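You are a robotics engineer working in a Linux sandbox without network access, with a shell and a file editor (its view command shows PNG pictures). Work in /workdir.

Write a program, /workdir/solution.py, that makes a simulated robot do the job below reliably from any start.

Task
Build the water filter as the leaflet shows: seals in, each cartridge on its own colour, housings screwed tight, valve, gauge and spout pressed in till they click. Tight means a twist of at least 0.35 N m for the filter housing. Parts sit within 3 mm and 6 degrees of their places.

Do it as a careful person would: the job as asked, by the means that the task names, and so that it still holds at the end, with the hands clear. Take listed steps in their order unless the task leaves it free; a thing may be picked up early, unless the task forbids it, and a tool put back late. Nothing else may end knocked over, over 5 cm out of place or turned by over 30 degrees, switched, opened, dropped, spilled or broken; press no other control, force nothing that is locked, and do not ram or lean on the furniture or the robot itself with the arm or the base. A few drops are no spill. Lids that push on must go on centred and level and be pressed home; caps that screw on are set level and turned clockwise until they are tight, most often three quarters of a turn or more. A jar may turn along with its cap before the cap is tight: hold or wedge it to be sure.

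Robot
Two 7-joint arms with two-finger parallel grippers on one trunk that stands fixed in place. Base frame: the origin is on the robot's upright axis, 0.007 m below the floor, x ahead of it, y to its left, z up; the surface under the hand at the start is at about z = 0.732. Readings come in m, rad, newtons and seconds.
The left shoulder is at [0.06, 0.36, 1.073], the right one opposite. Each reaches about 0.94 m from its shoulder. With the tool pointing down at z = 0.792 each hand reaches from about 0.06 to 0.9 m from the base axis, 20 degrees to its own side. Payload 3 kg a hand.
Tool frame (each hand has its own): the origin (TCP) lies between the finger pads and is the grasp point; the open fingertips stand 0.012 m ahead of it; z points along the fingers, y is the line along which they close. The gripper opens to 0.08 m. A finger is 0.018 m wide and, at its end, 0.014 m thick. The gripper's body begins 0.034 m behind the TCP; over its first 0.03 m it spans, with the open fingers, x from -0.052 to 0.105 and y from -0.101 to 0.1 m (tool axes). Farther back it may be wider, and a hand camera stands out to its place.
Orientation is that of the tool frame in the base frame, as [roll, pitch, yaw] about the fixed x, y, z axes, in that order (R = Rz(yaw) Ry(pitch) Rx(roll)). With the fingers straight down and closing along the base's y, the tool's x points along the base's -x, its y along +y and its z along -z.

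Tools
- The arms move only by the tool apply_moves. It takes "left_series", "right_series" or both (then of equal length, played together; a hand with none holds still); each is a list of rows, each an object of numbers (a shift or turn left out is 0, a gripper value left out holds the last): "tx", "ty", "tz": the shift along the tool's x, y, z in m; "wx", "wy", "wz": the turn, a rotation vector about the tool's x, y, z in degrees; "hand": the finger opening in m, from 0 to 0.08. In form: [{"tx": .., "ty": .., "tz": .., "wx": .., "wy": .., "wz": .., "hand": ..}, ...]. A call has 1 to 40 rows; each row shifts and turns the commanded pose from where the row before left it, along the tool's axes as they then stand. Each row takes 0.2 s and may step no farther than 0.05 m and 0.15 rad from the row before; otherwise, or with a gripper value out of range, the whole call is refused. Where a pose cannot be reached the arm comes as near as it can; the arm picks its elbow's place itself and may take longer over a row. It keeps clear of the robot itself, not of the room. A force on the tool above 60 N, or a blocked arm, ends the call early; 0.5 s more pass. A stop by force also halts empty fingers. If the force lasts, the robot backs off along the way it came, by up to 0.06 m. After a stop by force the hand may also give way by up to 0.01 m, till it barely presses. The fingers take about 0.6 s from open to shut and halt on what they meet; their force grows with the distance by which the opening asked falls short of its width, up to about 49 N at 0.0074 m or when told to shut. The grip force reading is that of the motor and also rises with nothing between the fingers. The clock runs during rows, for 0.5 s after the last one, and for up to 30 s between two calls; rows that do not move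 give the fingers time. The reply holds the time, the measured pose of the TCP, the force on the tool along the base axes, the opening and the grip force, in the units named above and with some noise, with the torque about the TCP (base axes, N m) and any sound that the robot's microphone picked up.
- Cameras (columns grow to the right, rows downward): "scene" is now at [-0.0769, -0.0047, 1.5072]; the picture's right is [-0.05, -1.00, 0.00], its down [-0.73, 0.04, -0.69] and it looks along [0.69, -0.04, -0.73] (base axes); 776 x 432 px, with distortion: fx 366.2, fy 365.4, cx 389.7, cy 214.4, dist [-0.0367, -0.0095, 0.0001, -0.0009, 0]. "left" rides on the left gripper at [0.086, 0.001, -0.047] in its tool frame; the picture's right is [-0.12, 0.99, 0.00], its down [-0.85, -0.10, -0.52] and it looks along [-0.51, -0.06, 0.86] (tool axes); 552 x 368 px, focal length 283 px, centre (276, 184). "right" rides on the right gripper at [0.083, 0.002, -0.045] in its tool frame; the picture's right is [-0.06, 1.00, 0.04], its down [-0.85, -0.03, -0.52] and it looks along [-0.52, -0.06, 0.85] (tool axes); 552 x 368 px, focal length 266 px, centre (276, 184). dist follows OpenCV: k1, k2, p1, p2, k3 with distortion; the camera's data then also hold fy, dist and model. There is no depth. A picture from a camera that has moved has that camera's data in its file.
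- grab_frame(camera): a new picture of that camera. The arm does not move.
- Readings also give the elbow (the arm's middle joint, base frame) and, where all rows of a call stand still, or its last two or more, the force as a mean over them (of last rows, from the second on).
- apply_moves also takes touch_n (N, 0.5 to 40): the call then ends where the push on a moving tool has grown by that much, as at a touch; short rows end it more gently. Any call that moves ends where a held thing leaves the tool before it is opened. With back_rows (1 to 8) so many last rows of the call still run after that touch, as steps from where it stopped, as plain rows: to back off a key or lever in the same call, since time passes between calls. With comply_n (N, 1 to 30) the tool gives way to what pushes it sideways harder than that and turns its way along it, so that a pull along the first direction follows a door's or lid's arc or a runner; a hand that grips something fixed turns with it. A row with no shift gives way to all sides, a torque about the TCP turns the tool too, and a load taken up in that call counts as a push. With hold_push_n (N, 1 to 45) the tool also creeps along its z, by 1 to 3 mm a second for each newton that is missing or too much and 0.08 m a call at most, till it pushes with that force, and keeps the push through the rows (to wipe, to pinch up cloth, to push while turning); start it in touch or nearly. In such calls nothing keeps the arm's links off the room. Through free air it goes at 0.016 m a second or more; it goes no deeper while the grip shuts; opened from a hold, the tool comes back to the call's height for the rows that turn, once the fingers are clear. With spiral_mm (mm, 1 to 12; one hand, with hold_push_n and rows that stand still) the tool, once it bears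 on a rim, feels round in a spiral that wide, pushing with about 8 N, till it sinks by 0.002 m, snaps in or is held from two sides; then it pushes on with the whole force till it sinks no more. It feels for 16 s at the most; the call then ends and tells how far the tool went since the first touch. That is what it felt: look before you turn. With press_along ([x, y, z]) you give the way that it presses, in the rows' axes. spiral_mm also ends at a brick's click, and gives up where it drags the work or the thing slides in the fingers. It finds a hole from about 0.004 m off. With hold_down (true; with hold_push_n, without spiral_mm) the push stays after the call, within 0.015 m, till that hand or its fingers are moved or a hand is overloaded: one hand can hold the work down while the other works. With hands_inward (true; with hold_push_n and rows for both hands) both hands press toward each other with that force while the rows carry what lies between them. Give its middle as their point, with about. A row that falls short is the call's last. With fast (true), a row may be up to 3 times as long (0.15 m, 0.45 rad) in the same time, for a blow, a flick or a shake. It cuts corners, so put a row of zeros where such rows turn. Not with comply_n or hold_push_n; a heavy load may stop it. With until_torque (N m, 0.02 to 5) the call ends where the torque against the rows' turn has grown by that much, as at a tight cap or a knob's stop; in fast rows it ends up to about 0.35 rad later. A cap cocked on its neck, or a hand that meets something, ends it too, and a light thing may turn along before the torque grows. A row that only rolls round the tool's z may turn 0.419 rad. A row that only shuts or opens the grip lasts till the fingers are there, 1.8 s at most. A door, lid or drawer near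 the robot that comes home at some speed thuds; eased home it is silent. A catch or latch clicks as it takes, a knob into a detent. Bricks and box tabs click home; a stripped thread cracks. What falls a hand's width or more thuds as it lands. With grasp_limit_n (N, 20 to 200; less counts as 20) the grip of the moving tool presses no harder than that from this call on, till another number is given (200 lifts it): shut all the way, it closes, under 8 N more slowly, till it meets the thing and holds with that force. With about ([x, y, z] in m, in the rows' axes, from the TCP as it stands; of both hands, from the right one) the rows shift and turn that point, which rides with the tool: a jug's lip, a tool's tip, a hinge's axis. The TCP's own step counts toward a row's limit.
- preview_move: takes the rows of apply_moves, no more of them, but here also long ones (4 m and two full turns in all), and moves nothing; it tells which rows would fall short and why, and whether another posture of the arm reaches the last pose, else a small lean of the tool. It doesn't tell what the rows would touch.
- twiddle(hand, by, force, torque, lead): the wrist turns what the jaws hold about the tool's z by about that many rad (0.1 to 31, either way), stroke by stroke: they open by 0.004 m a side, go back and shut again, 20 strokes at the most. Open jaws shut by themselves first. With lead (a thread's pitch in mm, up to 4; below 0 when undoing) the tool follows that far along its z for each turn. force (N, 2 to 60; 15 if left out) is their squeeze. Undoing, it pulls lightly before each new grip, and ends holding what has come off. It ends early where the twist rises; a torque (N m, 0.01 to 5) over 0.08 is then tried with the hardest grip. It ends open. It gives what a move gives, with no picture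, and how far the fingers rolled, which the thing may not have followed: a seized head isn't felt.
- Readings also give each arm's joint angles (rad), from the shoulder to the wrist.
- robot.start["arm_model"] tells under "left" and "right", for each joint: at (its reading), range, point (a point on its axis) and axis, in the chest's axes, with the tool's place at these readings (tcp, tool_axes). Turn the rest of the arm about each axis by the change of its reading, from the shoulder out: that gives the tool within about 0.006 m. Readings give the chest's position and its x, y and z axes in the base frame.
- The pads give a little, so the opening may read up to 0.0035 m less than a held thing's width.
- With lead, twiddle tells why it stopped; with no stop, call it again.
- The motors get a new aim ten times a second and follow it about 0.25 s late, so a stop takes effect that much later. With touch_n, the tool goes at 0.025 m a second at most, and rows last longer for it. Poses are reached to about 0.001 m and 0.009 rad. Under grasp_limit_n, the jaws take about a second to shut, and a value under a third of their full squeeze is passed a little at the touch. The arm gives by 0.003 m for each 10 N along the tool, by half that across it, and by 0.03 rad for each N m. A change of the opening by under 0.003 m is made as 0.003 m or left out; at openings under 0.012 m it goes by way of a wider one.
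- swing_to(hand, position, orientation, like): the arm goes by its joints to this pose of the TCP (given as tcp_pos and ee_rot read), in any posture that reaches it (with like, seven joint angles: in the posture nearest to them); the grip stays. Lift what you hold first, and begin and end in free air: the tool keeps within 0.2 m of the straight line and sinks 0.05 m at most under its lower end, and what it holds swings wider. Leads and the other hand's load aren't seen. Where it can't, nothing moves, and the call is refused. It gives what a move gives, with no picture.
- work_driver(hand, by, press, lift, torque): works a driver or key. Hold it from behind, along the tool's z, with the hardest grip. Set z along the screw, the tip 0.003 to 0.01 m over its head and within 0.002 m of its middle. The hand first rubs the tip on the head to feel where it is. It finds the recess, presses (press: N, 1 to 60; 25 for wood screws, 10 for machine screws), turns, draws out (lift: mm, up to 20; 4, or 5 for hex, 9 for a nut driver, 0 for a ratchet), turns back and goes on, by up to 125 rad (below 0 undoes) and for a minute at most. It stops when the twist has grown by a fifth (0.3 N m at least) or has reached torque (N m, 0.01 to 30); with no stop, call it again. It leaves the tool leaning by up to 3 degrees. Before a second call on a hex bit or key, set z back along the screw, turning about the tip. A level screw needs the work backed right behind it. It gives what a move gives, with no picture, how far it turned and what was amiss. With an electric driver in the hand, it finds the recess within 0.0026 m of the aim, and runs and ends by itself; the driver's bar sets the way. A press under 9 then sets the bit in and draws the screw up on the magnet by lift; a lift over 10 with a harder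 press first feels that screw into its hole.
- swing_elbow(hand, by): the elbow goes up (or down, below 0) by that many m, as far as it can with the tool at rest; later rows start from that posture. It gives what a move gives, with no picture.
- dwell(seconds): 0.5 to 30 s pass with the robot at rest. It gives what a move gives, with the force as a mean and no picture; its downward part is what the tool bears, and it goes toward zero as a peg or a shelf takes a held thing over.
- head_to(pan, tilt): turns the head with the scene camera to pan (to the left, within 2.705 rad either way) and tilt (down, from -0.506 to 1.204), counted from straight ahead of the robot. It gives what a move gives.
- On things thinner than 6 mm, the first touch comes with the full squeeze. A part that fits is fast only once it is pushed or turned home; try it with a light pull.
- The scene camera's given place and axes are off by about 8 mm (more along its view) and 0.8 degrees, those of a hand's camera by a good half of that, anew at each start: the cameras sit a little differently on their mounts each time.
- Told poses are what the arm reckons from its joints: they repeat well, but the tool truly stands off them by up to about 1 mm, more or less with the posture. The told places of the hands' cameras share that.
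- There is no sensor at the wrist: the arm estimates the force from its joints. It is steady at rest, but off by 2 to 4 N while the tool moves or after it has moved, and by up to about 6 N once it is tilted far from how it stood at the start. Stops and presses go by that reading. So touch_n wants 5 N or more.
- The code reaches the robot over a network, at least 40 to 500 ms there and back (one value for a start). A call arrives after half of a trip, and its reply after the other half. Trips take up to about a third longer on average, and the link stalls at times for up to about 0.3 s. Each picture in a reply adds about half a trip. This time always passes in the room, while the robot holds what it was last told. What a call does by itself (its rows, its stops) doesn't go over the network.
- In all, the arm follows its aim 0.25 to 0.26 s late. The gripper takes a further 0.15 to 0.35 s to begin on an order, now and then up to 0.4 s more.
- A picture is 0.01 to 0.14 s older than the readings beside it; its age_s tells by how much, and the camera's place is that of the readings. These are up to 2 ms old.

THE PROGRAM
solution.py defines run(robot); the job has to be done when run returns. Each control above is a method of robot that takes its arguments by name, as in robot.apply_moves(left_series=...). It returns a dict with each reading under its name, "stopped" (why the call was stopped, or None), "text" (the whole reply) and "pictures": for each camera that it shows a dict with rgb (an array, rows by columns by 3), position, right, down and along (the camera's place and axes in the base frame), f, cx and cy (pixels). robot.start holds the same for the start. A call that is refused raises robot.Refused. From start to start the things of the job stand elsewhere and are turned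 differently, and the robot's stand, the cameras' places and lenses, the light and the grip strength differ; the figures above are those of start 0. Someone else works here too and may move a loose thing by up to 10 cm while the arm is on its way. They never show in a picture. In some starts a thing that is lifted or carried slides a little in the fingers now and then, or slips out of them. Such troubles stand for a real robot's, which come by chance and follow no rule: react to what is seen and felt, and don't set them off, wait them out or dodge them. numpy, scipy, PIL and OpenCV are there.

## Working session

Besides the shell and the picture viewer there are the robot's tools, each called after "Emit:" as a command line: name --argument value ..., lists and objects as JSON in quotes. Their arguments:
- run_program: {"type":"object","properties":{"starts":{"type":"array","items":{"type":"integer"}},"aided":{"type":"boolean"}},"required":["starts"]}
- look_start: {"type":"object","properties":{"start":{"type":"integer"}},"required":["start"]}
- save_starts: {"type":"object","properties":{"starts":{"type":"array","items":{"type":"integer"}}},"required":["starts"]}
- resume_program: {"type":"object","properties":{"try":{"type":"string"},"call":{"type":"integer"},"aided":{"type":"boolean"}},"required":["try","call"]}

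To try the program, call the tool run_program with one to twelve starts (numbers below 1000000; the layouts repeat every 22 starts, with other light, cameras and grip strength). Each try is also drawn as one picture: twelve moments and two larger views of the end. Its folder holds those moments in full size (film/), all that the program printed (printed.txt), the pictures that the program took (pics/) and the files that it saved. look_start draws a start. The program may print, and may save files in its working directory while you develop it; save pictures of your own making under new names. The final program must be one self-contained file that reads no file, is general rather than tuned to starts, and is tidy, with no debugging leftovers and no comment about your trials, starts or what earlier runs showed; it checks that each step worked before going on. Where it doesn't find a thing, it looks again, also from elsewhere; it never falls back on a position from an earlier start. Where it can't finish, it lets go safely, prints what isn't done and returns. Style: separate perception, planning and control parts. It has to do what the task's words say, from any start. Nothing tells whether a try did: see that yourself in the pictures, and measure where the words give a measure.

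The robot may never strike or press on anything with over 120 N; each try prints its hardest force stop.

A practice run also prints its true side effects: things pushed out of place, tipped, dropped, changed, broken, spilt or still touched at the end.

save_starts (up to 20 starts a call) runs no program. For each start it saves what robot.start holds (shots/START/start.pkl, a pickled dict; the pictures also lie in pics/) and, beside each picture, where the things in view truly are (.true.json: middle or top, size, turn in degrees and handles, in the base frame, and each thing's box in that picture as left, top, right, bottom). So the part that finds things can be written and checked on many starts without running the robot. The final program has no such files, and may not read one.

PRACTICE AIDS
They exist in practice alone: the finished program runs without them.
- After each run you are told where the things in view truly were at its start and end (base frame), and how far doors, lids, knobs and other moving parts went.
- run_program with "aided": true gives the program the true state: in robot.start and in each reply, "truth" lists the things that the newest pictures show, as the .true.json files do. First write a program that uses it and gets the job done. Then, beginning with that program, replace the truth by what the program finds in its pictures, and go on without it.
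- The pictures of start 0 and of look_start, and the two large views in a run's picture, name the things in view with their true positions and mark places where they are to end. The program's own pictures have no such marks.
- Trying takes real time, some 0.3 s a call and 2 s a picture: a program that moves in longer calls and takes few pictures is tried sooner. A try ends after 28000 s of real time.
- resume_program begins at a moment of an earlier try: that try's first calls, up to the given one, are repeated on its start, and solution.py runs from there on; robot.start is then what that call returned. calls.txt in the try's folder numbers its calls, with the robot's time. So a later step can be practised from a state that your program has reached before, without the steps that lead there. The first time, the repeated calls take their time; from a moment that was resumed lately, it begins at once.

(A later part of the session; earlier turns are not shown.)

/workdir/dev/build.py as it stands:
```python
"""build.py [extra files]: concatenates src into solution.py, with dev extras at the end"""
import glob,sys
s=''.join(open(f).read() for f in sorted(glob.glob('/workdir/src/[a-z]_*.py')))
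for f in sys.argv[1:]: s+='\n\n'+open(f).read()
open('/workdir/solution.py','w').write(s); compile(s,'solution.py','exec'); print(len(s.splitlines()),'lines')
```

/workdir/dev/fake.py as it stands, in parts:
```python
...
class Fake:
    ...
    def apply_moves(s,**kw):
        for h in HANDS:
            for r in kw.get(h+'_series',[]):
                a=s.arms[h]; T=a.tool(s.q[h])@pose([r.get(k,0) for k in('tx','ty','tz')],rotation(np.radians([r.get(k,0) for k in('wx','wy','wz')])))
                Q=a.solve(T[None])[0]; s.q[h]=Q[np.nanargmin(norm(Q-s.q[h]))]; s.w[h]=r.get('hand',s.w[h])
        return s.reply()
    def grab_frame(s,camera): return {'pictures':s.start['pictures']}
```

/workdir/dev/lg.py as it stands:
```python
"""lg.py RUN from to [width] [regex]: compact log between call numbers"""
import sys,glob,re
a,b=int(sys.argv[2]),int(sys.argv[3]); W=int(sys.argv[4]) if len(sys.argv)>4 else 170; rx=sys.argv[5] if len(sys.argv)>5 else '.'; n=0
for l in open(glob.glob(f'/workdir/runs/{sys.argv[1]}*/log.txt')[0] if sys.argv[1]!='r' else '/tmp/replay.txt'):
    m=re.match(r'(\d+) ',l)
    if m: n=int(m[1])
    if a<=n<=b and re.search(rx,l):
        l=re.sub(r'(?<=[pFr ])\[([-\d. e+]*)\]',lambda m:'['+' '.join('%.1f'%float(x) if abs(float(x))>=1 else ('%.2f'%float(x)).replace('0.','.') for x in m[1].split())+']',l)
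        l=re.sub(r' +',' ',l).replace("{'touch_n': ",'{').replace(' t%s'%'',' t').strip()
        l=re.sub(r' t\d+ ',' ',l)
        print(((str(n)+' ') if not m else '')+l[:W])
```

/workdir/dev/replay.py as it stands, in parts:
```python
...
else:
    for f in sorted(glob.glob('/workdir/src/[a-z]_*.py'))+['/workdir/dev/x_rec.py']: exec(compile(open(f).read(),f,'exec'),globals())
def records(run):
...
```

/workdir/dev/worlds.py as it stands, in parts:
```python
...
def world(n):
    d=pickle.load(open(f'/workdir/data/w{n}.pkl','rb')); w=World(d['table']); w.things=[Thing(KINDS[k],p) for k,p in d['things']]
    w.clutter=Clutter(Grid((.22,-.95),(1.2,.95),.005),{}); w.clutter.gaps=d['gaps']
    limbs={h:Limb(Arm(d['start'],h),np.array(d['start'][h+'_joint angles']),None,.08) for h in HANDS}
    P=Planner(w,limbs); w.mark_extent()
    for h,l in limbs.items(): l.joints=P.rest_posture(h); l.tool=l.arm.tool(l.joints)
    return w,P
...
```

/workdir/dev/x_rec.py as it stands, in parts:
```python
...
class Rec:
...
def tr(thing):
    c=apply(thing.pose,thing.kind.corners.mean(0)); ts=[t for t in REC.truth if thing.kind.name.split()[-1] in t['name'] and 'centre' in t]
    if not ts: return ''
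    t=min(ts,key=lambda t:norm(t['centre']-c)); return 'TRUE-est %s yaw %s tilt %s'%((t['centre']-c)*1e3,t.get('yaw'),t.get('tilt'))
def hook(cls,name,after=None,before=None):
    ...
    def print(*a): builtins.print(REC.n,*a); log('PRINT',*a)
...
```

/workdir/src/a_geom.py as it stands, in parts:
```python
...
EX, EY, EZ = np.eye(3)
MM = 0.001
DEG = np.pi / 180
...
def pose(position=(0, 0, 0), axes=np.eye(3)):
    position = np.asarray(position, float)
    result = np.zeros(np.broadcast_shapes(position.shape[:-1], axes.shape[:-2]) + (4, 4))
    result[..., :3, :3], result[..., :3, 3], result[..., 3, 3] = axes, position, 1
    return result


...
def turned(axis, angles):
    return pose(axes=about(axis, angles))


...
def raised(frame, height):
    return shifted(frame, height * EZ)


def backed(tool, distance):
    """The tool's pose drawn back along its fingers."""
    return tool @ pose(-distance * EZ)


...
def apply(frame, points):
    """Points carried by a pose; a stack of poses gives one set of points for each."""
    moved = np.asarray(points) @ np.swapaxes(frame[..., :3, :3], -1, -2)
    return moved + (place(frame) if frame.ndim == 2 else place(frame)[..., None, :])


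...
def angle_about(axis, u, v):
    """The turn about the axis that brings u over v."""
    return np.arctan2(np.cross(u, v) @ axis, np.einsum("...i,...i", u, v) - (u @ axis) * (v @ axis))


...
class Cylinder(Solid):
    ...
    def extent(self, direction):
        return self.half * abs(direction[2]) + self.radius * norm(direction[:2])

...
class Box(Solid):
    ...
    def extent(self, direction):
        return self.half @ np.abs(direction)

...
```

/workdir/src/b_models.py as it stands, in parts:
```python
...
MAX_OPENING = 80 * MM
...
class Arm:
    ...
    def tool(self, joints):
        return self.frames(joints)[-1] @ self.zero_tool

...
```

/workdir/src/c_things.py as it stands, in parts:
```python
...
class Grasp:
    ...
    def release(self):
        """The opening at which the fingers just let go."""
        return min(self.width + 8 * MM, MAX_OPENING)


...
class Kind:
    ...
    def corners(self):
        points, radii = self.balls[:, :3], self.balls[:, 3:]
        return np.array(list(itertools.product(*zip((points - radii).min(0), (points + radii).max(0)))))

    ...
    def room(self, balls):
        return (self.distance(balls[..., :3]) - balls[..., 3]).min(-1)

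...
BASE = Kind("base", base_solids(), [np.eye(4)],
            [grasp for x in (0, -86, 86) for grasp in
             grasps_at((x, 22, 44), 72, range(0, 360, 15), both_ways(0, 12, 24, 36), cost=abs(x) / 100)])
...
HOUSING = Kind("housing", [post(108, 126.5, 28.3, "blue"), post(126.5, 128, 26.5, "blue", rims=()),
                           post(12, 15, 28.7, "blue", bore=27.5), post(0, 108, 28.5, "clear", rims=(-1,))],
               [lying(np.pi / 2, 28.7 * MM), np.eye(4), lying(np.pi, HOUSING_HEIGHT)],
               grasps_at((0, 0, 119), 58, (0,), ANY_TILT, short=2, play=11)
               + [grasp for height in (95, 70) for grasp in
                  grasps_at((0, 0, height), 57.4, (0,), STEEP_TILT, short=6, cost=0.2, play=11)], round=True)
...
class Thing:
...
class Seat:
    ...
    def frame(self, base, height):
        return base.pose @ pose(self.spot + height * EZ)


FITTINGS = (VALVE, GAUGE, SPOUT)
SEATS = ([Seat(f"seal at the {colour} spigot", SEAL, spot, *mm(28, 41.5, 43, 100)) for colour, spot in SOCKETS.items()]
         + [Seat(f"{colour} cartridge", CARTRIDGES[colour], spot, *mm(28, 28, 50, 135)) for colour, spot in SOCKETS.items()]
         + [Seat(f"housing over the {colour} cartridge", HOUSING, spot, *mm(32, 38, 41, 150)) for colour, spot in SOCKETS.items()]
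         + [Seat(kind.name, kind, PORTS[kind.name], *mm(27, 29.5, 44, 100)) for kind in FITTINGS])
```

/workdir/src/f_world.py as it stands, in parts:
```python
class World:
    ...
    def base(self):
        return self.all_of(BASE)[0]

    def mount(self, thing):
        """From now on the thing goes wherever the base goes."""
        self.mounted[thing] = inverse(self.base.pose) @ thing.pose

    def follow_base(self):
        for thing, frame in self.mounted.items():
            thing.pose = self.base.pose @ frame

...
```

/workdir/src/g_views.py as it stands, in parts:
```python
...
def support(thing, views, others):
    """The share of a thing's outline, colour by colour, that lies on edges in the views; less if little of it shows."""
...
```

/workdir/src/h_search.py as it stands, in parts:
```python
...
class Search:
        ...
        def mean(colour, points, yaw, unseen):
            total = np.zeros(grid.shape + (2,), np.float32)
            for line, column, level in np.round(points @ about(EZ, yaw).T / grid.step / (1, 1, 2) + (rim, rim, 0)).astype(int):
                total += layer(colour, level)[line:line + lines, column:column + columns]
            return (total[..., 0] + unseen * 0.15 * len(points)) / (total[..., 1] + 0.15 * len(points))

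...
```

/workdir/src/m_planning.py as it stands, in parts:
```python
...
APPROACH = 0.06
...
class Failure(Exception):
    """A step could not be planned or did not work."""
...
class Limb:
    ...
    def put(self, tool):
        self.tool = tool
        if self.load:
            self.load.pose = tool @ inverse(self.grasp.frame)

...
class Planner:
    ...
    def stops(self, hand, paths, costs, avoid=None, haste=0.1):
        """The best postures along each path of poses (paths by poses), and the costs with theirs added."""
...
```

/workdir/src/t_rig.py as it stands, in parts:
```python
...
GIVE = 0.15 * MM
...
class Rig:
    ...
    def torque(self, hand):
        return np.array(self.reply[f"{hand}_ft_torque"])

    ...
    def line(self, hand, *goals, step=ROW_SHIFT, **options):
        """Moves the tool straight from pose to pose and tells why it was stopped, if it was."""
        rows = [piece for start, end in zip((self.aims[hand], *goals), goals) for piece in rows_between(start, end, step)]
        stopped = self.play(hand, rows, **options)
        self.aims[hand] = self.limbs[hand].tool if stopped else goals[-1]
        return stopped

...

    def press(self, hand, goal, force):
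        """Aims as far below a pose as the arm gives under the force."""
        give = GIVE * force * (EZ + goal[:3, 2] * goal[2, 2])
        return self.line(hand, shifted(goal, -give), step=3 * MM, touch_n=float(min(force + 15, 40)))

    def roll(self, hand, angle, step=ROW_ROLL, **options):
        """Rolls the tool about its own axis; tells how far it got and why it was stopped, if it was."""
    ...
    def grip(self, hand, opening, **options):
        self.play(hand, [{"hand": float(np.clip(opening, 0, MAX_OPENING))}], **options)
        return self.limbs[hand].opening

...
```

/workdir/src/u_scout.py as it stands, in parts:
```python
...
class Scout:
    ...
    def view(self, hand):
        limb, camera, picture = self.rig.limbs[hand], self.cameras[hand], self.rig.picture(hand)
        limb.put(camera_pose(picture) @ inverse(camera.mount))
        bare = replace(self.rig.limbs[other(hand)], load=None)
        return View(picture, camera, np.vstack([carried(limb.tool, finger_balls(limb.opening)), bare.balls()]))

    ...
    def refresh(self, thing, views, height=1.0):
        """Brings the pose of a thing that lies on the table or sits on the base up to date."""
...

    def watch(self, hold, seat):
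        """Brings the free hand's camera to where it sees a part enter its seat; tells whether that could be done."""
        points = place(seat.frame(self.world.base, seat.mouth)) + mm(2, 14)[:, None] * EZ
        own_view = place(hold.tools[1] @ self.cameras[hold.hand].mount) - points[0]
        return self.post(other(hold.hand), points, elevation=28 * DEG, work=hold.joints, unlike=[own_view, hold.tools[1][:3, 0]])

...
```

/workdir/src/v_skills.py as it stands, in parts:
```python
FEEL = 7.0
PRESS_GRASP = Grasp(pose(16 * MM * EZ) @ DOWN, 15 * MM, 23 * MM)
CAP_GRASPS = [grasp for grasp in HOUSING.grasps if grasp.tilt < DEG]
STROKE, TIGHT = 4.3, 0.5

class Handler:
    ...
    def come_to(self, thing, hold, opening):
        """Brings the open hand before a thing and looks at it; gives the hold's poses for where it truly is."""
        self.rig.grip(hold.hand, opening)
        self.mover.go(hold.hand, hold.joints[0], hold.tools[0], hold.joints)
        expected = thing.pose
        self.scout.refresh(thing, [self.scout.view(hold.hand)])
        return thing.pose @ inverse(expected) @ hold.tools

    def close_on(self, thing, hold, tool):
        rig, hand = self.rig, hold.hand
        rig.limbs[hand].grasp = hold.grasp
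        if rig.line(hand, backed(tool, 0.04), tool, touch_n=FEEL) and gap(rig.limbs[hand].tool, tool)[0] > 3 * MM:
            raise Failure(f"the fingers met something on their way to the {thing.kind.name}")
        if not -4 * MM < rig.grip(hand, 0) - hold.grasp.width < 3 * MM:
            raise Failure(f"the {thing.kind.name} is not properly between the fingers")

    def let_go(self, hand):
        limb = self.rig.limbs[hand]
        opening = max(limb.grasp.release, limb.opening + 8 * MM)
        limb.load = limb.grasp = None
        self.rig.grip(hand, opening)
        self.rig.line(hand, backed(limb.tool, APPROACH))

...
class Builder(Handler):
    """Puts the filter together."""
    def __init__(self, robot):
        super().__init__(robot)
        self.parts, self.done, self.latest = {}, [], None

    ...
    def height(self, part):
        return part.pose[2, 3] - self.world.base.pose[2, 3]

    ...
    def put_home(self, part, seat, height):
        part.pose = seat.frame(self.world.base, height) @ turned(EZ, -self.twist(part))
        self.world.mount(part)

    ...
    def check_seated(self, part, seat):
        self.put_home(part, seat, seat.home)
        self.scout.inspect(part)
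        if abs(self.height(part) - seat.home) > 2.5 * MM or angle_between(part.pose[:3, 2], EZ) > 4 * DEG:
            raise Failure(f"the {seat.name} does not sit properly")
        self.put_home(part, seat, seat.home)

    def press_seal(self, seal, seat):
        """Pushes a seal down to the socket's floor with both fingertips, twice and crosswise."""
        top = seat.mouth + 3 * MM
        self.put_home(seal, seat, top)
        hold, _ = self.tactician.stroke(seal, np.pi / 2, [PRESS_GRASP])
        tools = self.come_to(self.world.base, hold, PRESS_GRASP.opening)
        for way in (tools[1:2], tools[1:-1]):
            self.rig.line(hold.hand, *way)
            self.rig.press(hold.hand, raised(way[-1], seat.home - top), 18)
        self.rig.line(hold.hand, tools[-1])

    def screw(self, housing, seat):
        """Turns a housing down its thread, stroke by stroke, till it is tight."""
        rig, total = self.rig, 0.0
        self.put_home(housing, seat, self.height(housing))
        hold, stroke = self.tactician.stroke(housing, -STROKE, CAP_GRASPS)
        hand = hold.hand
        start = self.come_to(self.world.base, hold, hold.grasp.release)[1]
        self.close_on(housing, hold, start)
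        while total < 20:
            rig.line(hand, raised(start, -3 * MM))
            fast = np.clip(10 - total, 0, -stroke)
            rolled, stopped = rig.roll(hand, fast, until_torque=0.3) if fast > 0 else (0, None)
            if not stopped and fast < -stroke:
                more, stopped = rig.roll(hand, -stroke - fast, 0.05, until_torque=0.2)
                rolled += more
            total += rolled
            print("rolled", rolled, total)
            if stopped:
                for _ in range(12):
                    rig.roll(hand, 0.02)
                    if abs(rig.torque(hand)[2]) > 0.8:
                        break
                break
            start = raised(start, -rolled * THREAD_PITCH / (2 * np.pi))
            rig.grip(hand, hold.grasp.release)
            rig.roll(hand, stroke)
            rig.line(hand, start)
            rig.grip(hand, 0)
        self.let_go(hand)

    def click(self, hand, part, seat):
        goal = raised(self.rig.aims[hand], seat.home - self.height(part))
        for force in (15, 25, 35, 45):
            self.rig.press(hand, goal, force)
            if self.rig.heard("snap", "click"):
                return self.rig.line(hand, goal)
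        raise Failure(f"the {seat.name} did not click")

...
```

View /workdir/dev/a.png

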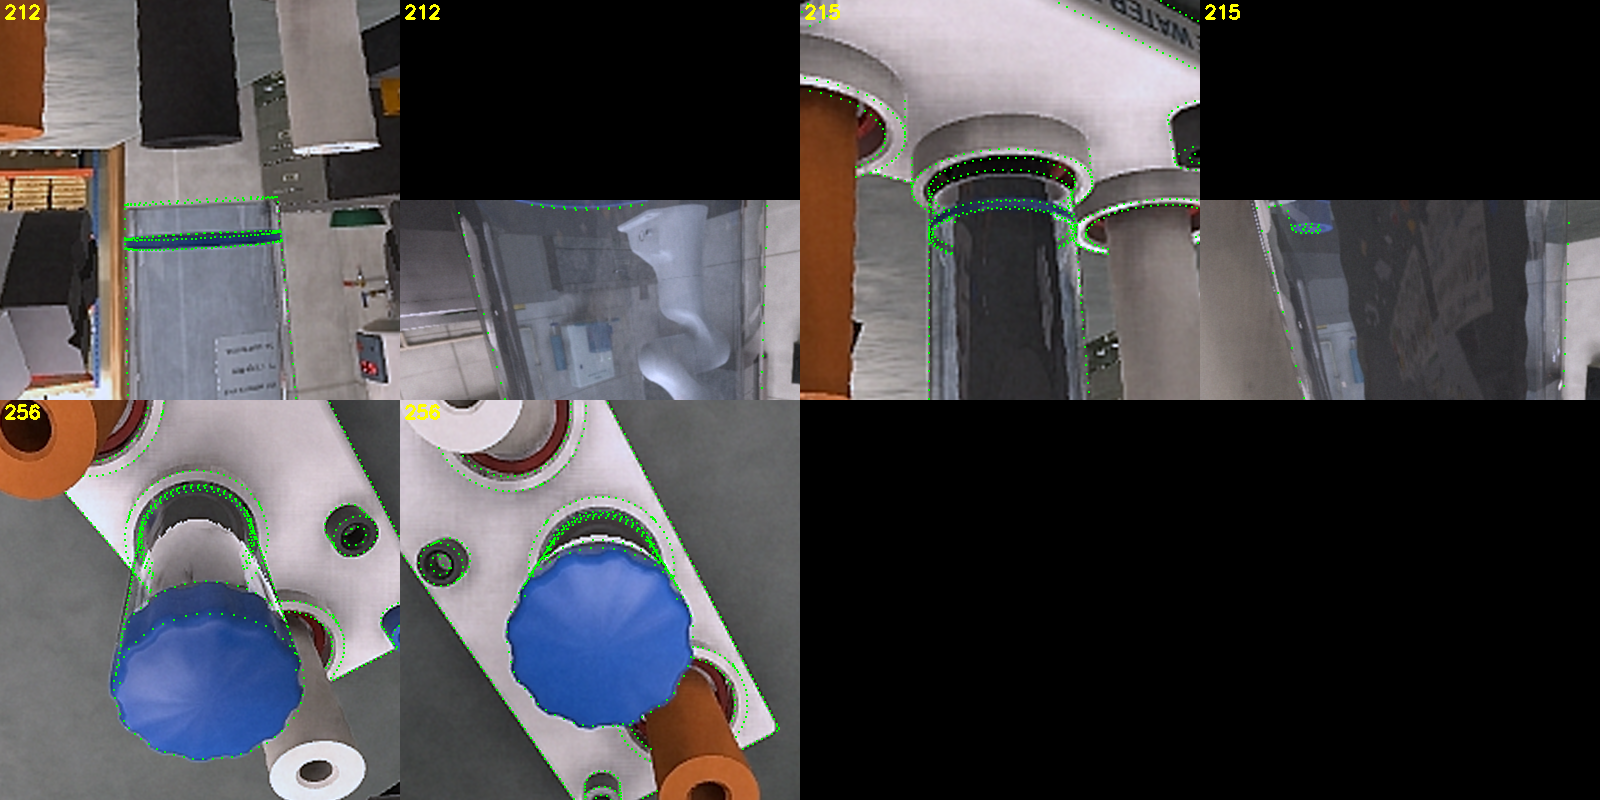

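```bash
cd /workdir && python - <<'EOF'
p='src/v_skills.py'; s=open(p).read()
a=s.index("    def press_seal("); b=s.index("    def click(")
s=s[:a]+'''    def press_seal(self, seal, seat):
        """Pushes a seal down with both fingertips, crosswise by turns, till they have met the floor twice running."""
        top, floored = seat.mouth + 3 * MM, 0
        self.put_home(seal, seat, top)
        hold, _ = self.tactician.stroke(seal, np.pi / 2, [PRESS_GRASP])
        tools = self.come_to(self.world.base, hold, PRESS_GRASP.opening)[1:-1]
        limb = self.rig.limbs[hold.hand]
        for way in [tools[:1]] + [tools, tools[::-1]] * 2:
            self.rig.line(hold.hand, *way)
            bottom = raised(way[-1], seat.home - top)
            self.rig.press(hold.hand, bottom, 20)
            floored = floored + 1 if limb.tool[2, 3] < bottom[2, 3] + 1.5 * MM else 0
            if floored == 2:
                break
        self.rig.line(hold.hand, way[-1], backed(way[-1], APPROACH))
        if floored < 2:
            raise Failure("the seal does not go down")

    def tighten(self, hand, room):
        """Turns a gripped housing on slowly, bearing down so that the base stays; tells whether it came tight within the room."""
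        rig, limb = self.rig, self.rig.limbs[hand]
        rig.line(hand, raised(rig.aims[hand], -6 * MM))
        slack = rig.torque(hand)[2]
        while room > 0.05:
            rolled, stopped = rig.roll(hand, room, 0.05, until_torque=TIGHT)
            room -= rolled
            for _ in range(6 if stopped else 0):
                room -= 0.015
                rig.roll(hand, 0.015)
                if rig.torque(hand)[2] - slack > TIGHT:
                    return True
        return False

    def screw(self, housing, seat):
        """Turns a housing down its thread, stroke by stroke, till it is tight."""
        rig = self.rig
        self.put_home(housing, seat, np.clip(self.height(housing), seat.home, seat.loose))
        hold, stroke = self.tactician.stroke(housing, -STROKE, CAP_GRASPS)
        hand, stroke = hold.hand, -stroke
        start = self.come_to(self.world.base, hold, hold.grasp.release)[1]
        self.close_on(housing, hold, start)
        free, slow = FREE_TURN * (seat not in self.screwed), 0.0
        self.screwed.add(seat)
        while True:
            rig.line(hand, raised(start, -3 * MM))
            if free > 0.1:
                rolled, stopped = rig.roll(hand, free / np.ceil(free / stroke), until_torque=TIGHT)
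                free = 0.0 if stopped else free - rolled
            elif self.tighten(hand, stroke):
                break
            elif (slow := slow + stroke) > 2 * FREE_TURN:
                raise Failure("the housing does not come tight")
            rig.grip(hand, hold.grasp.release)
            rig.line(hand, rig.aims[hand] @ pose((rig.aims[hand][2, 3] - start[2, 3] + 1.5 * MM) * EZ))
            start = raised(start, -1.5 * MM)
            rig.roll(hand, -(angle_about(-EZ, start[:3, 0], rig.aims[hand][:3, 0]) + 0.5) % (-2 * np.pi) + 0.5)
            rig.grip(hand, 0)
        self.let_go(hand)

'''+s[b:]
s=s.replace("STROKE, TIGHT = 4.3, 0.5","STROKE, FREE_TURN, TIGHT = 4.3, 10.8, 0.6")
s=s.replace("self.parts, self.done, self.latest = {}, [], None","self.parts, self.done, self.screwed, self.latest = {}, [], set(), None")
s=s.replace("15 * MM, 23 * MM)","15 * MM, 22 * MM)")
s=s.replace("if abs(self.height(part) - seat.home) > 2.5 * MM or","if self.height(part) - seat.home > 3.5 * MM or")
s=s.replace("opening = max(limb.grasp.release, limb.opening + 8 * MM)","opening = max(limb.grasp.release, limb.opening + 6 * MM)")
open(p,'w').write(s)
p='src/c_things.py'; s=open(p).read()
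s=s.replace("return min(self.width + 8 * MM, MAX_OPENING)","return min(self.width + 8 * MM, 2.05 * self.width, MAX_OPENING)")
open(p,'w').write(s)
p='dev/x_rec.py'; s=open(p).read()
s=s.replace("c=apply(thing.pose,thing.kind.corners.mean(0))","c=apply(thing.pose,np.mean([[sg*max(sg*s.frame[i,3]+s.extent(s.frame[i,:3]) for s in thing.kind.solids) for i in range(3)] for sg in (-1,1)],0)-(thing.kind is BASE)*1.5*MM*EZ)")
s=s.replace("'TRUE-est %s","'TE %s")
open(p,'w').write(s)
EOF
cat > dev/x_short.py <<'EOF'
ALL=SEATS; SEATS=[ALL[i] for i in KEEP]
def _fake(s,b,r):
    for i in (6,7,8):
        if i not in KEEP: t=Thing(HOUSING,ALL[i].frame(s.world.base,ALL[i].home)); s.world.things.append(t); s.world.mount(t)
_fill=Builder.fill
def fill(s,seat):
    if seat is [x for x in SEATS if x.kind in FITTINGS][0] and not hasattr(s,'faked'): s.faked=1; _fake(s,0,0)
    return _fill(s,seat)
Builder.fill=fill
EOF
echo "KEEP=(0,3,6,9,10,11)" > dev/x_keep.py; python dev/build.py dev/x_rec.py dev/x_keep.py dev/x_short.py
```

```text
2306 lines
```

Emit:
run_program --starts '[18]' --aided true

```text
start 18: the program ran to its end; ended at 378 s after 220 calls; force stops 0; side effects: none; picture: runs/023_start18/film.png
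truly, at the start (base frame, m): filter base middle [0.484, 0.163, 0.741], turned -17.0 degrees; red seal middle [0.716, 0.19, 0.732], turned -15.0 degrees; white sediment cartridge middle [0.594, 0.327, 0.766], turned 53.0 degrees; red seal middle [0.714, 0.105, 0.732], turned -22.0 degrees; black carbon cartridge middle [0.751, 0.28, 0.766], turned 26.0 degrees; red seal middle [0.708, 0.013, 0.732], turned -166.0 degrees; orange mineral cartridge middle [0.666, 0.326, 0.766], turned 112.0 degrees; filter housing middle [0.632, -0.047, 0.744], turned 70.0 degrees; filter housing middle [0.439, -0.257, 0.744], turned -77.0 degrees; filter housing middle [0.819, -0.105, 0.78], turned 152.0 degrees; inlet valve middle [0.425, -0.031, 0.724], turned -168.0 degrees; pressure gauge middle [0.741, -0.086, 0.729], turned -68.0 degrees; swan neck spout middle [0.746, -0.222, 0.799], turned -90.0 degrees; fittings block middle [0.676, -0.191, 0.727], turned -90.0 degrees; cardamom cup middle [0.592, 0.399, 0.733], turned 51.0 degrees; chilli cup middle [0.68, 0.455, 0.733], turned -53.0 degrees
truly, at the end (base frame, m): filter base middle [0.476, 0.203, 0.741], turned -158.0 degrees; red seal middle [0.716, 0.19, 0.732], turned -15.0 degrees; white sediment cartridge middle [0.594, 0.327, 0.766], turned 53.0 degrees; red seal middle [0.714, 0.105, 0.732], turned -22.0 degrees; black carbon cartridge middle [0.485, 0.184, 0.794], turned 25.0 degrees; red seal middle [0.484, 0.183, 0.746], turned -22.0 degrees; orange mineral cartridge middle [0.666, 0.326, 0.766], turned 112.0 degrees; filter housing middle [0.632, -0.047, 0.744], turned 70.0 degrees; filter housing middle [0.484, 0.183, 0.812], turned 136.0 degrees; filter housing middle [0.819, -0.105, 0.78], turned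 152.0 degrees; inlet valve middle [0.425, -0.031, 0.724], turned -168.0 degrees; pressure gauge middle [0.741, -0.086, 0.729], turned -68.0 degrees; swan neck spout middle [0.746, -0.222, 0.799], turned -90.0 degrees; fittings block middle [0.676, -0.191, 0.727], turned -90.0 degrees; seal rest middle [0.715, 0.102, 0.723], turned -93.0 degrees
191 housing over the black cartridge: the base is not where it was
220 housing over the black cartridge: the base is not where it was
220 Traceback (most recent call last):
  File "solution.py", line 2290, in run
    try: _run(REC)
         ~~~~^^^^^
  File "solution.py", line 2234, in run
    Builder(robot).build()
    ~~~~~~~~~~~~~~~~~~~~^^
  File "solution.py", line 2224, in build
    self.attempt(seat)
    ~~~~~~~~~~~~^^^^^^
  File "solution.py", line 2219, in attempt
    raise Failure(f"the {seat.name} could not be fitted")
<run_path>.Failure: the housing over the black cartridge could not be fitted

220 real 443 cpu 37
```

```bash
cd /workdir && python dev/lg.py 023 118 190 118 'rows|grip|stroke' | sed "s/'until_torque': //; s/\['stopped in//; s/(right hand).*//"
```

```text
119 r rows2 {7.0} p[487.7 181.9 873.6] F[.50 .30 .10] T[0.13 0.09 0.2 ] w66.0
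120 r grip 0 p[487.7 181.8 873.8] F[1.4 -.30 3.3] T[0.15 0.15 0.16] w57.0
121 r rows1 p[487.7 181.9 873.8] F[.40 -1.6 7.2] T[0.1 0.2 0.17] w57.0
122 r rows9 {0.6} p[489.0 182.4 872.1] F[3.3 .70 4.7] T[-0.18 -0.08 0.24] w57.0
123 r grip 66 p[489.1 182.4 872.0] F[.50 -.10 1.4] T[ 0.12 -0.12 0.21] w66.0
124 r rows1 p[487.9 182.4 872.1] F[1.3 -.50 1.5] T[ 0.17 -0.01 0.23] w66.0
125 r rows9 p[488.1 181.9 871.9] F[-.70 -.20 -.50] T[ 0.06 -0.04 0.02] w66.0
126 r grip 0 p[488.1 181.9 872.1] F[-.40 .00 -.20] T[ 0.03 -0.05 0.09] w56.8
127 r rows1 p[488.1 181.9 872.1] F[-1.7 -1.9 5.4] T[-0.03 0. 0.08] w56.8
128 r rows9 {0.6} p[488.6 182.3 870.4] F[.40 -3.1 3.7] T[0.06 0.12 0.13] w56.8
129 r grip 66 p[488.3 182.2 868.5] F[1.5 -2.1 .10] T[0.23 0.24 0.15] w66.0
130 r rows1 p[488.3 182.2 870.1] F[1.3 -1.8 .00] T[0.19 0.15 0.06] w66.0
131 r rows9 p[488.5 182.7 870.7] F[2.2 -.30 .40] T[-0.04 0.08 0.12] w66.0
132 r grip 0 p[488.7 182.5 870.5] F[2.3 -.60 -.90] T[0.01 0.11 0.15] w56.8
133 r rows1 p[488.7 182.5 870.5] F[.90 -2.5 4.5] T[-0.05 0.16 0.16] w56.8
134 r rows9 {0.6} p[487.9 182.3 868.9] F[1.1 -.60 4.7] T[-0.32 0.15 0.25] w56.8
135 r grip 66 p[488.0 182.2 867.8] F[.10 .30 1.3] T[0.11 0.06 0.31] w66.0
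136 r rows1 p[488.0 182.1 869.2] F[-.50 .40 .70] T[ 0.14 -0.03 0.27] w66.0
137 r rows9 p[488.0 182.3 869.2] F[-.80 .00 .60] T[ 0.19 -0.06 0. ] w66.0
138 r grip 0 p[488.2 182.1 869.0] F[-.60 .60 1.2] T[ 0.09 -0.08 0.05] w56.8
139 r rows1 p[488.2 182.1 869.0] F[-2.2 -1.6 6.8] T[ 0.05 -0.03 0.05] w56.8
140 r rows1 p[488.2 182.1 869.0] F[-5.0 -5.7 18.1] T[-0.02 0.12 0.06] w56.8
141 r rows40 {0.6} p[488.1 182.5 868.2] F[1.5 .60 .10] T[ 0.07 0.02 -0.49] w56.8  row 39 (
142 r rows1 p[487.9 182.2 868.2] F[1.6 .60 -.40] T[-0.15 -0.76 -0.22] w56.8
143 r rows1 p[487.9 182.9 868.1] F[2.9 1.3 -1.8] T[0.03 0.92 0.03] w56.8
144 r rows1 p[488.1 182.7 868.1] F[-.80 -.60 -.10] T[ 0.2 -1.09 -0.27] w56.8
145 r rows1 p[487.9 182.9 868.1] F[4.8 1.9 -1.7] T[0.36 0.86 0.18] w56.8
146 r rows1 p[487.9 182.6 868.1] F[-.70 -.30 -1.1] T[ 0.33 -0.13 0.48] w56.8
147 r rows1 p[487.9 182.9 868.1] F[1.9 3.9 .30] T[-0.19 0.31 0.49] w56.8
148 r rows40 {0.6} p[487.7 182.4 867.9] F[-.70 -2.6 .00] T[1.23 0.6 0.88] w56.8
149 r rows7 {0.6} p[487.8 183.0 867.8] F[-.20 -2.5 -.10] T[ 1.9 -0.4 0.15] w56.8  row 3 (r
150 r rows1 p[487.4 182.4 867.5] F[.50 -1.2 .00] T[ 1.95 -0.27 0.45] w56.8
151 r rows1 p[487.2 182.4 867.4] F[.00 -5.8 12.8] T[-1.38 0.68 -0.26] w56.8
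152 r rows1 p[487.2 182.8 867.3] F[3.6 1.2 1.5] T[-0.49 0.4 0.1 ] w56.8
153 r rows1 p[487.0 183.7 867.3] F[-.70 -1.4 -1.7] T[ 1.08 -0.19 0.36] w56.8
154 r rows1 p[486.9 182.9 867.2] F[-3.4 -3.8 13.5] T[-1.11 0.51 -0.11] w56.8
155 r rows1 p[486.9 183.1 867.1] F[-4.6 -4.9 6.9] T[ 0.17 -0.44 -0.18] w56.8
156 r rows5 {0.6} p[486.4 183.2 867.1] F[2.6 4.2 .60] T[-0.43 0.58 -0.13] w56.8  row 3 (ri
157 r rows1 p[486.7 182.4 867.0] F[-1.8 -2.3 10.9] T[-1.43 0.93 -0.09] w56.8
158 r rows1 p[486.7 182.9 866.9] F[4.8 1.5 .50] T[-0.75 0.28 0.14] w56.8
159 r rows1 p[486.5 182.5 866.7] F[3.7 1.9 1.6] T[-0.72 0.41 0.03] w56.8
160 r rows1 p[486.3 182.9 866.6] F[-4.0 -4.5 13.8] T[-1.37 0.79 -0.05] w56.8
161 r rows1 p[486.2 182.6 866.6] F[.20 -1.7 .30] T[ 1.41 -0.42 0.58] w56.8
162 r rows1 p[486.0 182.5 866.7] F[-1.2 -6.5 -.40] T[ 0.9 -0.29 0.18] w56.8
163 r rows2 {0.6} p[485.9 183.8 866.4] F[-.80 -3.8 -.10] T[ 1.18 -0.28 -0.29] w56.8  row 2
164 r rows1 p[485.9 183.1 866.5] F[2.4 2.5 .30] T[-0.74 0.38 0.03] w56.8
165 r rows1 p[485.2 183.3 866.6] F[-4.1 -5.6 -.60] T[ 0.92 -0.49 0.34] w56.8
166 r rows1 p[485.0 183.1 866.5] F[1.5 2.4 -.80] T[-0.74 0.38 0.15] w56.8
167 r rows1 p[484.9 183.7 866.5] F[-2.2 -1.4 .20] T[ 0.25 -0.52 0.47] w56.8
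168 r rows1 p[484.7 183.5 866.5] F[-3.4 -5.6 .80] T[ 0.93 -0.46 0.31] w56.8
169 r rows1 p[485.2 183.6 866.4] F[2.2 2.0 .00] T[-0.49 0.36 0.17] w56.8
170 r grip 66 p[485.5 183.3 866.5] F[.80 -.50 1.0] T[0.2 0.05 0.24] w66.0
171 r rows1 p[485.5 183.3 866.5] F[.40 .00 1.2] T[0.18 0. 0.21] w66.0
172 r rows11 p[486.0 183.4 867.3] F[.20 -.80 .80] T[ 0.1 -0.05 0.11] w66.0
173 r grip 0 p[485.6 183.6 867.3] F[-.40 -.60 3.4] T[-0.17 0.36 0.5 ] w56.1
174 r rows1 p[485.7 183.4 867.3] F[-2.9 2.8 5.4] T[-0.37 -0.02 0.06] w56.1
175 r rows1 p[485.8 183.2 867.3] F[-5.6 -2.9 17.8] T[0.3 0.88 0.46] w56.1
176 r rows40 {0.6} p[485.7 183.1 867.0] F[1.0 3.2 1.0] T[ 0.27 -0.51 0.3 ] w55.7  row 3 (r
177 r rows1 p[485.6 183.0 867.0] F[2.0 -1.1 1.2] T[ 0.89 -0.2 0.03] w55.7
178 r rows1 p[485.7 182.6 867.1] F[1.3 -.10 3.1] T[0.64 0.78 0.93] w55.7
179 r rows1 p[485.4 182.9 867.1] F[.60 -3.0 1.0] T[ 0.64 -0.41 0. ] w55.7
180 r rows1 p[485.3 182.6 867.1] F[.30 .50 1.3] T[ 0.18 -0.71 0.89] w55.7
181 r rows1 p[485.3 182.7 867.1] F[-1.1 -6.9 .80] T[ 0.73 -0.54 0.08] w55.7
182 r rows1 p[485.3 182.6 867.0] F[.30 -1.8 3.3] T[-0.7 -0.05 0.66] w55.7
183 r rows40 {0.6} p[485.1 183.7 866.8] F[.80 -.80 2.9] T[-0.55 -1.05 -0.84] w55.7  row 2 
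184 r rows1 p[485.2 183.5 866.9] F[1.7 -5.0 1.1] T[ 0.4 -0.01 -0.01] w55.7
185 r rows1 p[485.1 183.6 866.8] F[3.6 1.6 .30] T[-0.58 0.25 0.53] w55.7
186 r rows1 p[484.8 183.7 866.8] F[.50 -3.3 3.5] T[0.92 1.11 1.2 ] w55.7
187 r grip 66 p[484.9 183.6 866.9] F[.50 -.40 -.10] T[0.24 0.09 0.12] w65.5
188 r rows2 p[484.1 183.3 927.4] F[.20 .30 -.60] T[ 0.13 -0.02 -0.03] w65.5
```

```bash
cd /workdir && cat > solution.py <<'EOF'
import numpy as np
def run(robot):
    np.set_printoptions(precision=2,suppress=True)
    def mv(rows,tag='',**k):
        r=robot.apply_moves(right_series=rows,**k)
        ex=[l for l in r['text'].split('\n') if not l.startswith(('t:','left','right_','chest','head pan')) and 'joints allow' not in l]
        print(tag,'yaw %.1f z %.1f'%(np.degrees(r['right_ee_rot'][2]),r['right_tcp_pos'][2]*1e3),r['right_contact_force'],r['right_ft_torque'],[e[:60] for e in ex]); return r
    def pic():
        t=robot.grab_frame(camera='right')['truth']; print('   ',[(x['name'][-4:],x['yaw']) for x in t if 'base' in x['name'] or 'housing' in x['name'] and abs(x['centre'][1]-.18)<.03])
    r=mv([{}]*4,'still'); print([l for l in r['text'].split('\n') if 'mean' in l],[k for k in r if 'mean' in k]); pic()
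    mv([{'wz':3.5}]*40,'slow',until_torque=.5); pic()
    mv([{}]*4,'still')
    mv([{'tz':.004}]*2+[{}]*4,'push')
    for i in range(7):
        mv([{'wz':.8}]+[{}]*5,'step')
        if i%2: mv([{}]*5,'still'); pic()
    r=robot.dwell(seconds=1); print(r['right_contact_force'],r['right_ft_torque'])
    mv([{'hand':.066}],'open'); pic()
EOF
```

```text
(no output)
```

Emit:
resume_program --try "023_start18" --call 140 --aided true

```text
start 18: the program ran to its end; ended at 300 s after 22 calls; force stops 0; side effects: none; picture: runs/024_start18/film.png
truly, at the start (base frame, m): filter base middle [0.484, 0.163, 0.741], turned -17.0 degrees; red seal middle [0.716, 0.19, 0.732], turned -15.0 degrees; white sediment cartridge middle [0.594, 0.327, 0.766], turned 53.0 degrees; red seal middle [0.714, 0.105, 0.732], turned -22.0 degrees; black carbon cartridge middle [0.751, 0.28, 0.766], turned 26.0 degrees; red seal middle [0.708, 0.013, 0.732], turned -166.0 degrees; orange mineral cartridge middle [0.666, 0.326, 0.766], turned 112.0 degrees; filter housing middle [0.632, -0.047, 0.744], turned 70.0 degrees; filter housing middle [0.439, -0.257, 0.744], turned -77.0 degrees; filter housing middle [0.819, -0.105, 0.78], turned 152.0 degrees; inlet valve middle [0.425, -0.031, 0.724], turned -168.0 degrees; pressure gauge middle [0.741, -0.086, 0.729], turned -68.0 degrees; swan neck spout middle [0.746, -0.222, 0.799], turned -90.0 degrees; fittings block middle [0.676, -0.191, 0.727], turned -90.0 degrees; cardamom cup middle [0.592, 0.399, 0.733], turned 51.0 degrees; chilli cup middle [0.68, 0.455, 0.733], turned -53.0 degrees
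truly, at the end (base frame, m): filter base middle [0.481, 0.162, 0.741], turned -18.0 degrees; red seal middle [0.716, 0.19, 0.732], turned -15.0 degrees; white sediment cartridge middle [0.594, 0.327, 0.766], turned 53.0 degrees; red seal middle [0.714, 0.105, 0.732], turned -22.0 degrees; black carbon cartridge middle [0.488, 0.182, 0.794], turned 164.0 degrees; red seal middle [0.488, 0.182, 0.746], turned 118.0 degrees; orange mineral cartridge middle [0.666, 0.326, 0.766], turned 112.0 degrees; filter housing middle [0.632, -0.047, 0.744], turned 70.0 degrees; filter housing middle [0.488, 0.182, 0.812], turned -83.0 degrees; filter housing middle [0.819, -0.105, 0.78], turned 152.0 degrees; inlet valve middle [0.425, -0.031, 0.724], turned -168.0 degrees; pressure gauge middle [0.741, -0.086, 0.729], turned -68.0 degrees; swan neck spout middle [0.746, -0.222, 0.799], turned -90.0 degrees; cardamom cup middle [0.592, 0.399, 0.733], turned 51.0 degrees; seal rest middle [0.715, 0.102, 0.723], turned -93.0 degrees; chilli cup middle [0.68, 0.455, 0.733], turned -53.0 degrees
still yaw 43.6 z 869.0 [-4.9, -5.9, 18.0] [0.01, 0.11, 0.0] []
['left_mean force: [2.67, 3.02, 1.61]', 'right_mean force: [-4.97, -5.79, 18.07]'] ['left_mean force', 'right_mean force']
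    [('base', -17.0), ('sing', 27.0)]
slow yaw -63.2 z 867.9 [-0.1, 1.7, 1.1] [-0.24, -0.07, -0.29] ['stopped in row 32 (right hand): the torque grew by the amoun']
    [('base', -17.0), ('sing', -80.0)]
still yaw -62.4 z 867.9 [-3.0, -1.6, 1.1] [0.29, 0.57, 0.73] []
push yaw -62.4 z 867.9 [-4.0, -3.5, 12.0] [-0.1, -0.83, -0.31] []
step yaw -62.8 z 867.9 [-3.3, -2.9, 11.2] [0.15, -1.34, -0.43] []
step yaw -63.6 z 867.7 [0.2, -0.8, 13.7] [0.1, 0.69, 0.16] []
still yaw -63.6 z 867.5 [-1.2, -1.9, 10.1] [0.01, -0.57, -0.43] []
    [('base', -17.0), ('sing', -81.0)]
step yaw -64.3 z 867.4 [-1.9, -0.6, 11.3] [0.11, -0.94, -0.29] []
step yaw -64.6 z 867.0 [-3.5, -1.4, 8.8] [0.48, -1.6, 0.07] []
still yaw -64.7 z 866.3 [-1.2, 0.1, 11.4] [-0.56, 0.94, 0.04] []
    [('base', -17.0), ('sing', -82.0)]
step yaw -65.6 z 865.8 [-0.2, 3.1, 5.3] [0.16, -0.71, 0.01] []
step yaw -66.4 z 865.5 [-5.5, -1.8, 7.6] [0.73, -0.96, 0.58] []
still yaw -66.6 z 865.2 [-5.6, -6.5, 18.5] [0.36, 0.99, 0.59] []
    [('base', -18.0), ('sing', -83.0)]
step yaw -67.4 z 864.9 [0.4, 1.2, 5.2] [0.07, -0.72, -0.16] []
[0.3, 0.8, 6.9] [-0.14, -0.2, -0.3]
open yaw -67.4 z 864.5 [0.6, -0.3, 0.8] [0.03, 0.06, 0.08] []
    [('base', -18.0), ('sing', -83.0)]
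```

```bash
cd /workdir && python - <<'EOF'
s=open('solution.py').read()
s=s[:s.index("    r=mv([{}]*4,'still')")]+'''    mv([{'wz':3.5}]*40,'slow',until_torque=.45); pic()
    mv([{'tz':.009}]+[{'wz':2}]*3,'snug'); pic()
    mv([{'wz':2}]*3,'snug'); pic()
    mv([{'tz':.01}]+[{'wz':3}]*4,'hard'); pic()
    for t in (.6,.9,1.2,1.6):
        mv([{'hand':.066}],'open'); r=mv([{'tz':-.005}],'up'); mv([{'tz':r['right_tcp_pos'][2]-.868}]); mv([{'hand':0}]); mv([{'tz':.009}],'push'); mv([{'wz':1}]*10,'until %s'%t,until_torque=t); pic()
'''
open('solution.py','w').write(s)
EOF
```

```text
(no output)
```

Emit:
resume_program --try "023_start18" --call 140 --aided true

```text
start 18: the program ran to its end; ended at 312 s after 36 calls; force stops 0; side effects: filter bowl1 is still touched; picture: runs/025_start18/film.png
truly, at the start (base frame, m): filter base middle [0.484, 0.163, 0.741], turned -17.0 degrees; red seal middle [0.716, 0.19, 0.732], turned -15.0 degrees; white sediment cartridge middle [0.594, 0.327, 0.766], turned 53.0 degrees; red seal middle [0.714, 0.105, 0.732], turned -22.0 degrees; black carbon cartridge middle [0.751, 0.28, 0.766], turned 26.0 degrees; red seal middle [0.708, 0.013, 0.732], turned -166.0 degrees; orange mineral cartridge middle [0.666, 0.326, 0.766], turned 112.0 degrees; filter housing middle [0.632, -0.047, 0.744], turned 70.0 degrees; filter housing middle [0.439, -0.257, 0.744], turned -77.0 degrees; filter housing middle [0.819, -0.105, 0.78], turned 152.0 degrees; inlet valve middle [0.425, -0.031, 0.724], turned -168.0 degrees; pressure gauge middle [0.741, -0.086, 0.729], turned -68.0 degrees; swan neck spout middle [0.746, -0.222, 0.799], turned -90.0 degrees; fittings block middle [0.676, -0.191, 0.727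], turned -90.0 degrees; cardamom cup middle [0.592, 0.399, 0.733], turned 51.0 degrees; chilli cup middle [0.68, 0.455, 0.733], turned -53.0 degrees
truly, at the end (base frame, m): filter base middle [0.48, 0.169, 0.741], turned -32.0 degrees; red seal middle [0.716, 0.19, 0.732], turned -15.0 degrees; white sediment cartridge middle [0.594, 0.327, 0.766], turned 53.0 degrees; red seal middle [0.714, 0.105, 0.732], turned -22.0 degrees; black carbon cartridge middle [0.492, 0.187, 0.794], turned 150.0 degrees; red seal middle [0.492, 0.187, 0.746], turned 103.0 degrees; orange mineral cartridge middle [0.666, 0.326, 0.766], turned 112.0 degrees; filter housing middle [0.632, -0.047, 0.744], turned 70.0 degrees; filter housing middle [0.492, 0.188, 0.812], turned -104.0 degrees; filter housing middle [0.819, -0.105, 0.78], turned 152.0 degrees; inlet valve middle [0.425, -0.031, 0.724], turned -168.0 degrees; pressure gauge middle [0.741, -0.086, 0.729], turned -68.0 degrees; swan neck spout middle [0.746, -0.222, 0.799], turned -90.0 degrees; cardamom cup middle [0.592, 0.399, 0.733], turned 51.0 degrees; seal rest middle [0.715, 0.102, 0.723], turned -93.0 degrees; chilli cup middle [0.68, 0.455, 0.733], turned -53.0 degrees
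slow yaw -61.9 z 868.1 [1.0, 0.8, 0.5] [0.43, 0.01, -0.15] ['stopped in row 31 (right hand): the torque grew by the amoun']
    [('base', -17.0), ('sing', -79.0)]
snug yaw -65.4 z 868.0 [-2.3, -3.2, 17.2] [-0.56, 1.14, 1.26] []
    [('base', -17.0), ('sing', -82.0)]
snug yaw -70.4 z 867.6 [-0.5, -0.4, 11.6] [0.15, -1.38, 1.03] []
    [('base', -19.0), ('sing', -87.0)]
hard yaw -83.9 z 865.8 [-1.0, 5.6, 27.0] [-0.15, 0.22, 0.96] []
    [('base', -20.0), ('sing', -87.0)]
open yaw -83.9 z 865.5 [0.1, 0.7, 0.9] [0.13, -0.06, 0.21] []
up yaw -85.4 z 853.9 [-0.4, -0.5, 1.5] [0.04, 0.05, 0.07] []
 yaw -85.4 z 867.7 [0.3, -1.5, 0.4] [0.28, 0.09, 0.09] []
 yaw -85.2 z 868.0 [-2.1, -2.7, 0.1] [0.11, -0.91, 0.13] []
push yaw -85.5 z 867.6 [-3.8, -4.1, 13.7] [-0.01, -1.5, -0.11] []
until 0.6 yaw -86.4 z 867.4 [-0.9, -5.2, 4.3] [0.39, 1.35, 0.44] ['stopped in row 4 (right hand): the torque grew by the amount']
    [('base', -19.0), ('sing', -87.0)]
open yaw -86.4 z 867.4 [1.1, -0.8, 0.4] [0.28, 0.13, 0.08] []
up yaw -86.4 z 871.9 [0.4, -1.9, -0.5] [0.4, 0.1, 0.04] []
 yaw -86.4 z 868.5 [0.9, -0.4, 0.5] [0.28, 0.12, 0.19] []
 yaw -86.4 z 868.8 [-2.7, -0.4, 2.0] [-0.35, 0.16, -0.11] []
push yaw -86.5 z 868.8 [-7.7, -7.5, 18.0] [0.07, 0.37, 0.36] []
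until 0.9 yaw -88.4 z 868.6 [-3.6, -0.8, 0.4] [0.15, -1.08, 0.01] ['stopped in row 5 (right hand): the torque grew by the amount']
    [('base', -21.0), ('sing', -88.0)]
open yaw -88.5 z 868.5 [2.1, 0.1, 0.9] [0.23, 0.11, 0.23] []
up yaw -88.5 z 873.0 [1.0, -0.2, 0.3] [0.2, 0.12, 0.03] []
 yaw -88.5 z 868.0 [1.5, -0.8, 1.5] [0.24, 0.11, 0.15] []
 yaw -88.4 z 868.5 [-2.2, -2.0, 0.4] [0.36, -0.85, -0.12] []
push yaw -88.6 z 868.6 [-5.3, -4.6, 13.9] [-0.26, -1.53, -0.86] []
until 1.2 yaw -95.8 z 868.7 [1.5, -0.5, 13.8] [-0.51, 0.3, 0.97] []
    [('base', -27.0), ('sing', -96.0)]
open yaw -96.2 z 868.7 [-0.2, 1.0, -0.3] [-0.14, 0.15, 0.08] []
up yaw -98.6 z 864.1 [-0.6, 0.0, -0.2] [0.05, 0.12, 0.09] []
 yaw -98.5 z 868.7 [0.3, 0.7, -0.3] [0.05, 0.13, 0.05] []
 yaw -98.3 z 868.9 [-2.5, 0.8, -0.3] [-0.09, -1.16, -0.25] []
push yaw -98.3 z 868.9 [-5.2, -4.9, 14.9] [-0.28, -0.42, -0.32] []
until 1.6 yaw -106.3 z 868.7 [-2.6, -3.0, 14.5] [-0.81, -1.45, 0.62] []
    [('base', -32.0), ('sing', -104.0)]
```

```bash
cd /workdir && python - <<'EOF'
p='src/v_skills.py'; s=open(p).read()
a=s.index("    def tighten("); b=s.index("    def click(")
s=s[:a]+'''    def tighten(self, hand, seat, room):
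        """Turns a gripped housing on slowly, bearing down on it so that the base stays put.

        It is tight once the twist has stopped it twice running, or once the base turns along even so.
        Tells whether that came about within the room that the wrist has.
        """
        snug = False
        while room > 0.1:
            self.rig.bear_down(hand, 18)
            angle, step, torque = (0.2, 0.025, TIGHT) if snug else (0.6, 0.05, SNUG)
            rolled, stopped = self.rig.roll(hand, min(room, angle), step, until_torque=torque)
            if self.scout.base_turn(hand, seat, rolled) > 4 * DEG or stopped and snug:
                return True
            room, snug = room - max(rolled, step), stopped
        return False

    def screw(self, housing, seat):
        """Turns a housing down its thread, stroke by stroke, till it is tight."""
        rig = self.rig
        self.put_home(housing, seat, np.clip(self.height(housing), seat.home, seat.loose))
        hold, stroke = self.tactician.stroke(housing, -STROKE, CAP_GRASPS)
        hand, stroke = hold.hand, -stroke
        start = self.come_to(self.world.base, hold, hold.grasp.release)[1]
        self.close_on(housing, hold, start)
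        free = FREE_TURN * (seat not in self.screwed)
        self.screwed.add(seat)
        for _ in range(int(2 * FREE_TURN / stroke) + 2):
            if free > 0.1:
                rig.bear_down(hand, 6)
                rolled, stopped = rig.roll(hand, free / np.ceil(free / stroke), until_torque=TIGHT)
                free = 0.0 if stopped else free - rolled
            elif self.tighten(hand, seat, stroke):
                return self.let_go(hand)
            rig.grip(hand, hold.grasp.release)
            level = max(rig.limbs[hand].tool[2, 3], (seat.frame(self.world.base, seat.home) @ hold.grasp.frame)[2, 3])
            rolled = (angle_about(-EZ, start[:3, 0], rig.aims[hand][:3, 0]) + 1) % (2 * np.pi) - 1
            rig.line(hand, raised(start, level - start[2, 3]) @ turned(EZ, rolled))
            rig.roll(hand, -rolled)
            rig.grip(hand, 0)
        raise Failure("the housing does not come tight")

'''+s[b:]
s=s.replace("STROKE, FREE_TURN, TIGHT = 4.3, 10.8, 0.6","STROKE, FREE_TURN = 4.3, 11.0\nSNUG, TIGHT = 0.45, 0.7")
open(p,'w').write(s)
p='src/t_rig.py'; s=open(p).read()
s=s.replace('''    def press(self''','''    def bear_down(self, hand, force):
        """Presses with a tool that points down and is held where it is."""
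        aim = self.aims[hand]
        self.line(hand, raised(aim, self.limbs[hand].tool[2, 3] - aim[2, 3] - 3.3 * GIVE * force))

    def press(self''')
open(p,'w').write(s)
p='src/u_scout.py'; s=open(p).read()
s=s.replace('''    def watch(self''','''    def base_turn(self, hand, seat, most):
        """Finds how far the base has been turned clockwise about a seat, by the given angle at most."""
        world, views, before = self.world, [self.view(hand)], self.world.base.pose

        def try_out(frame):
            world.base.pose = frame
            world.follow_base()
            return support(world.base, views, world.things)

        angles = np.arange(0, max(most, 0) + 2 * DEG, 1.5 * DEG)
        try_out(max(before @ pose(seat.spot) @ turned(EZ, -angles) @ pose(-seat.spot), key=try_out))
        self.refresh(world.base, views)
        return angle_about(EZ, world.base.pose[:3, 0], before[:3, 0])

    def watch(self''')
open(p,'w').write(s)
EOF
python dev/build.py dev/x_rec.py dev/x_keep.py dev/x_short.py
```

```text
2326 lines
```

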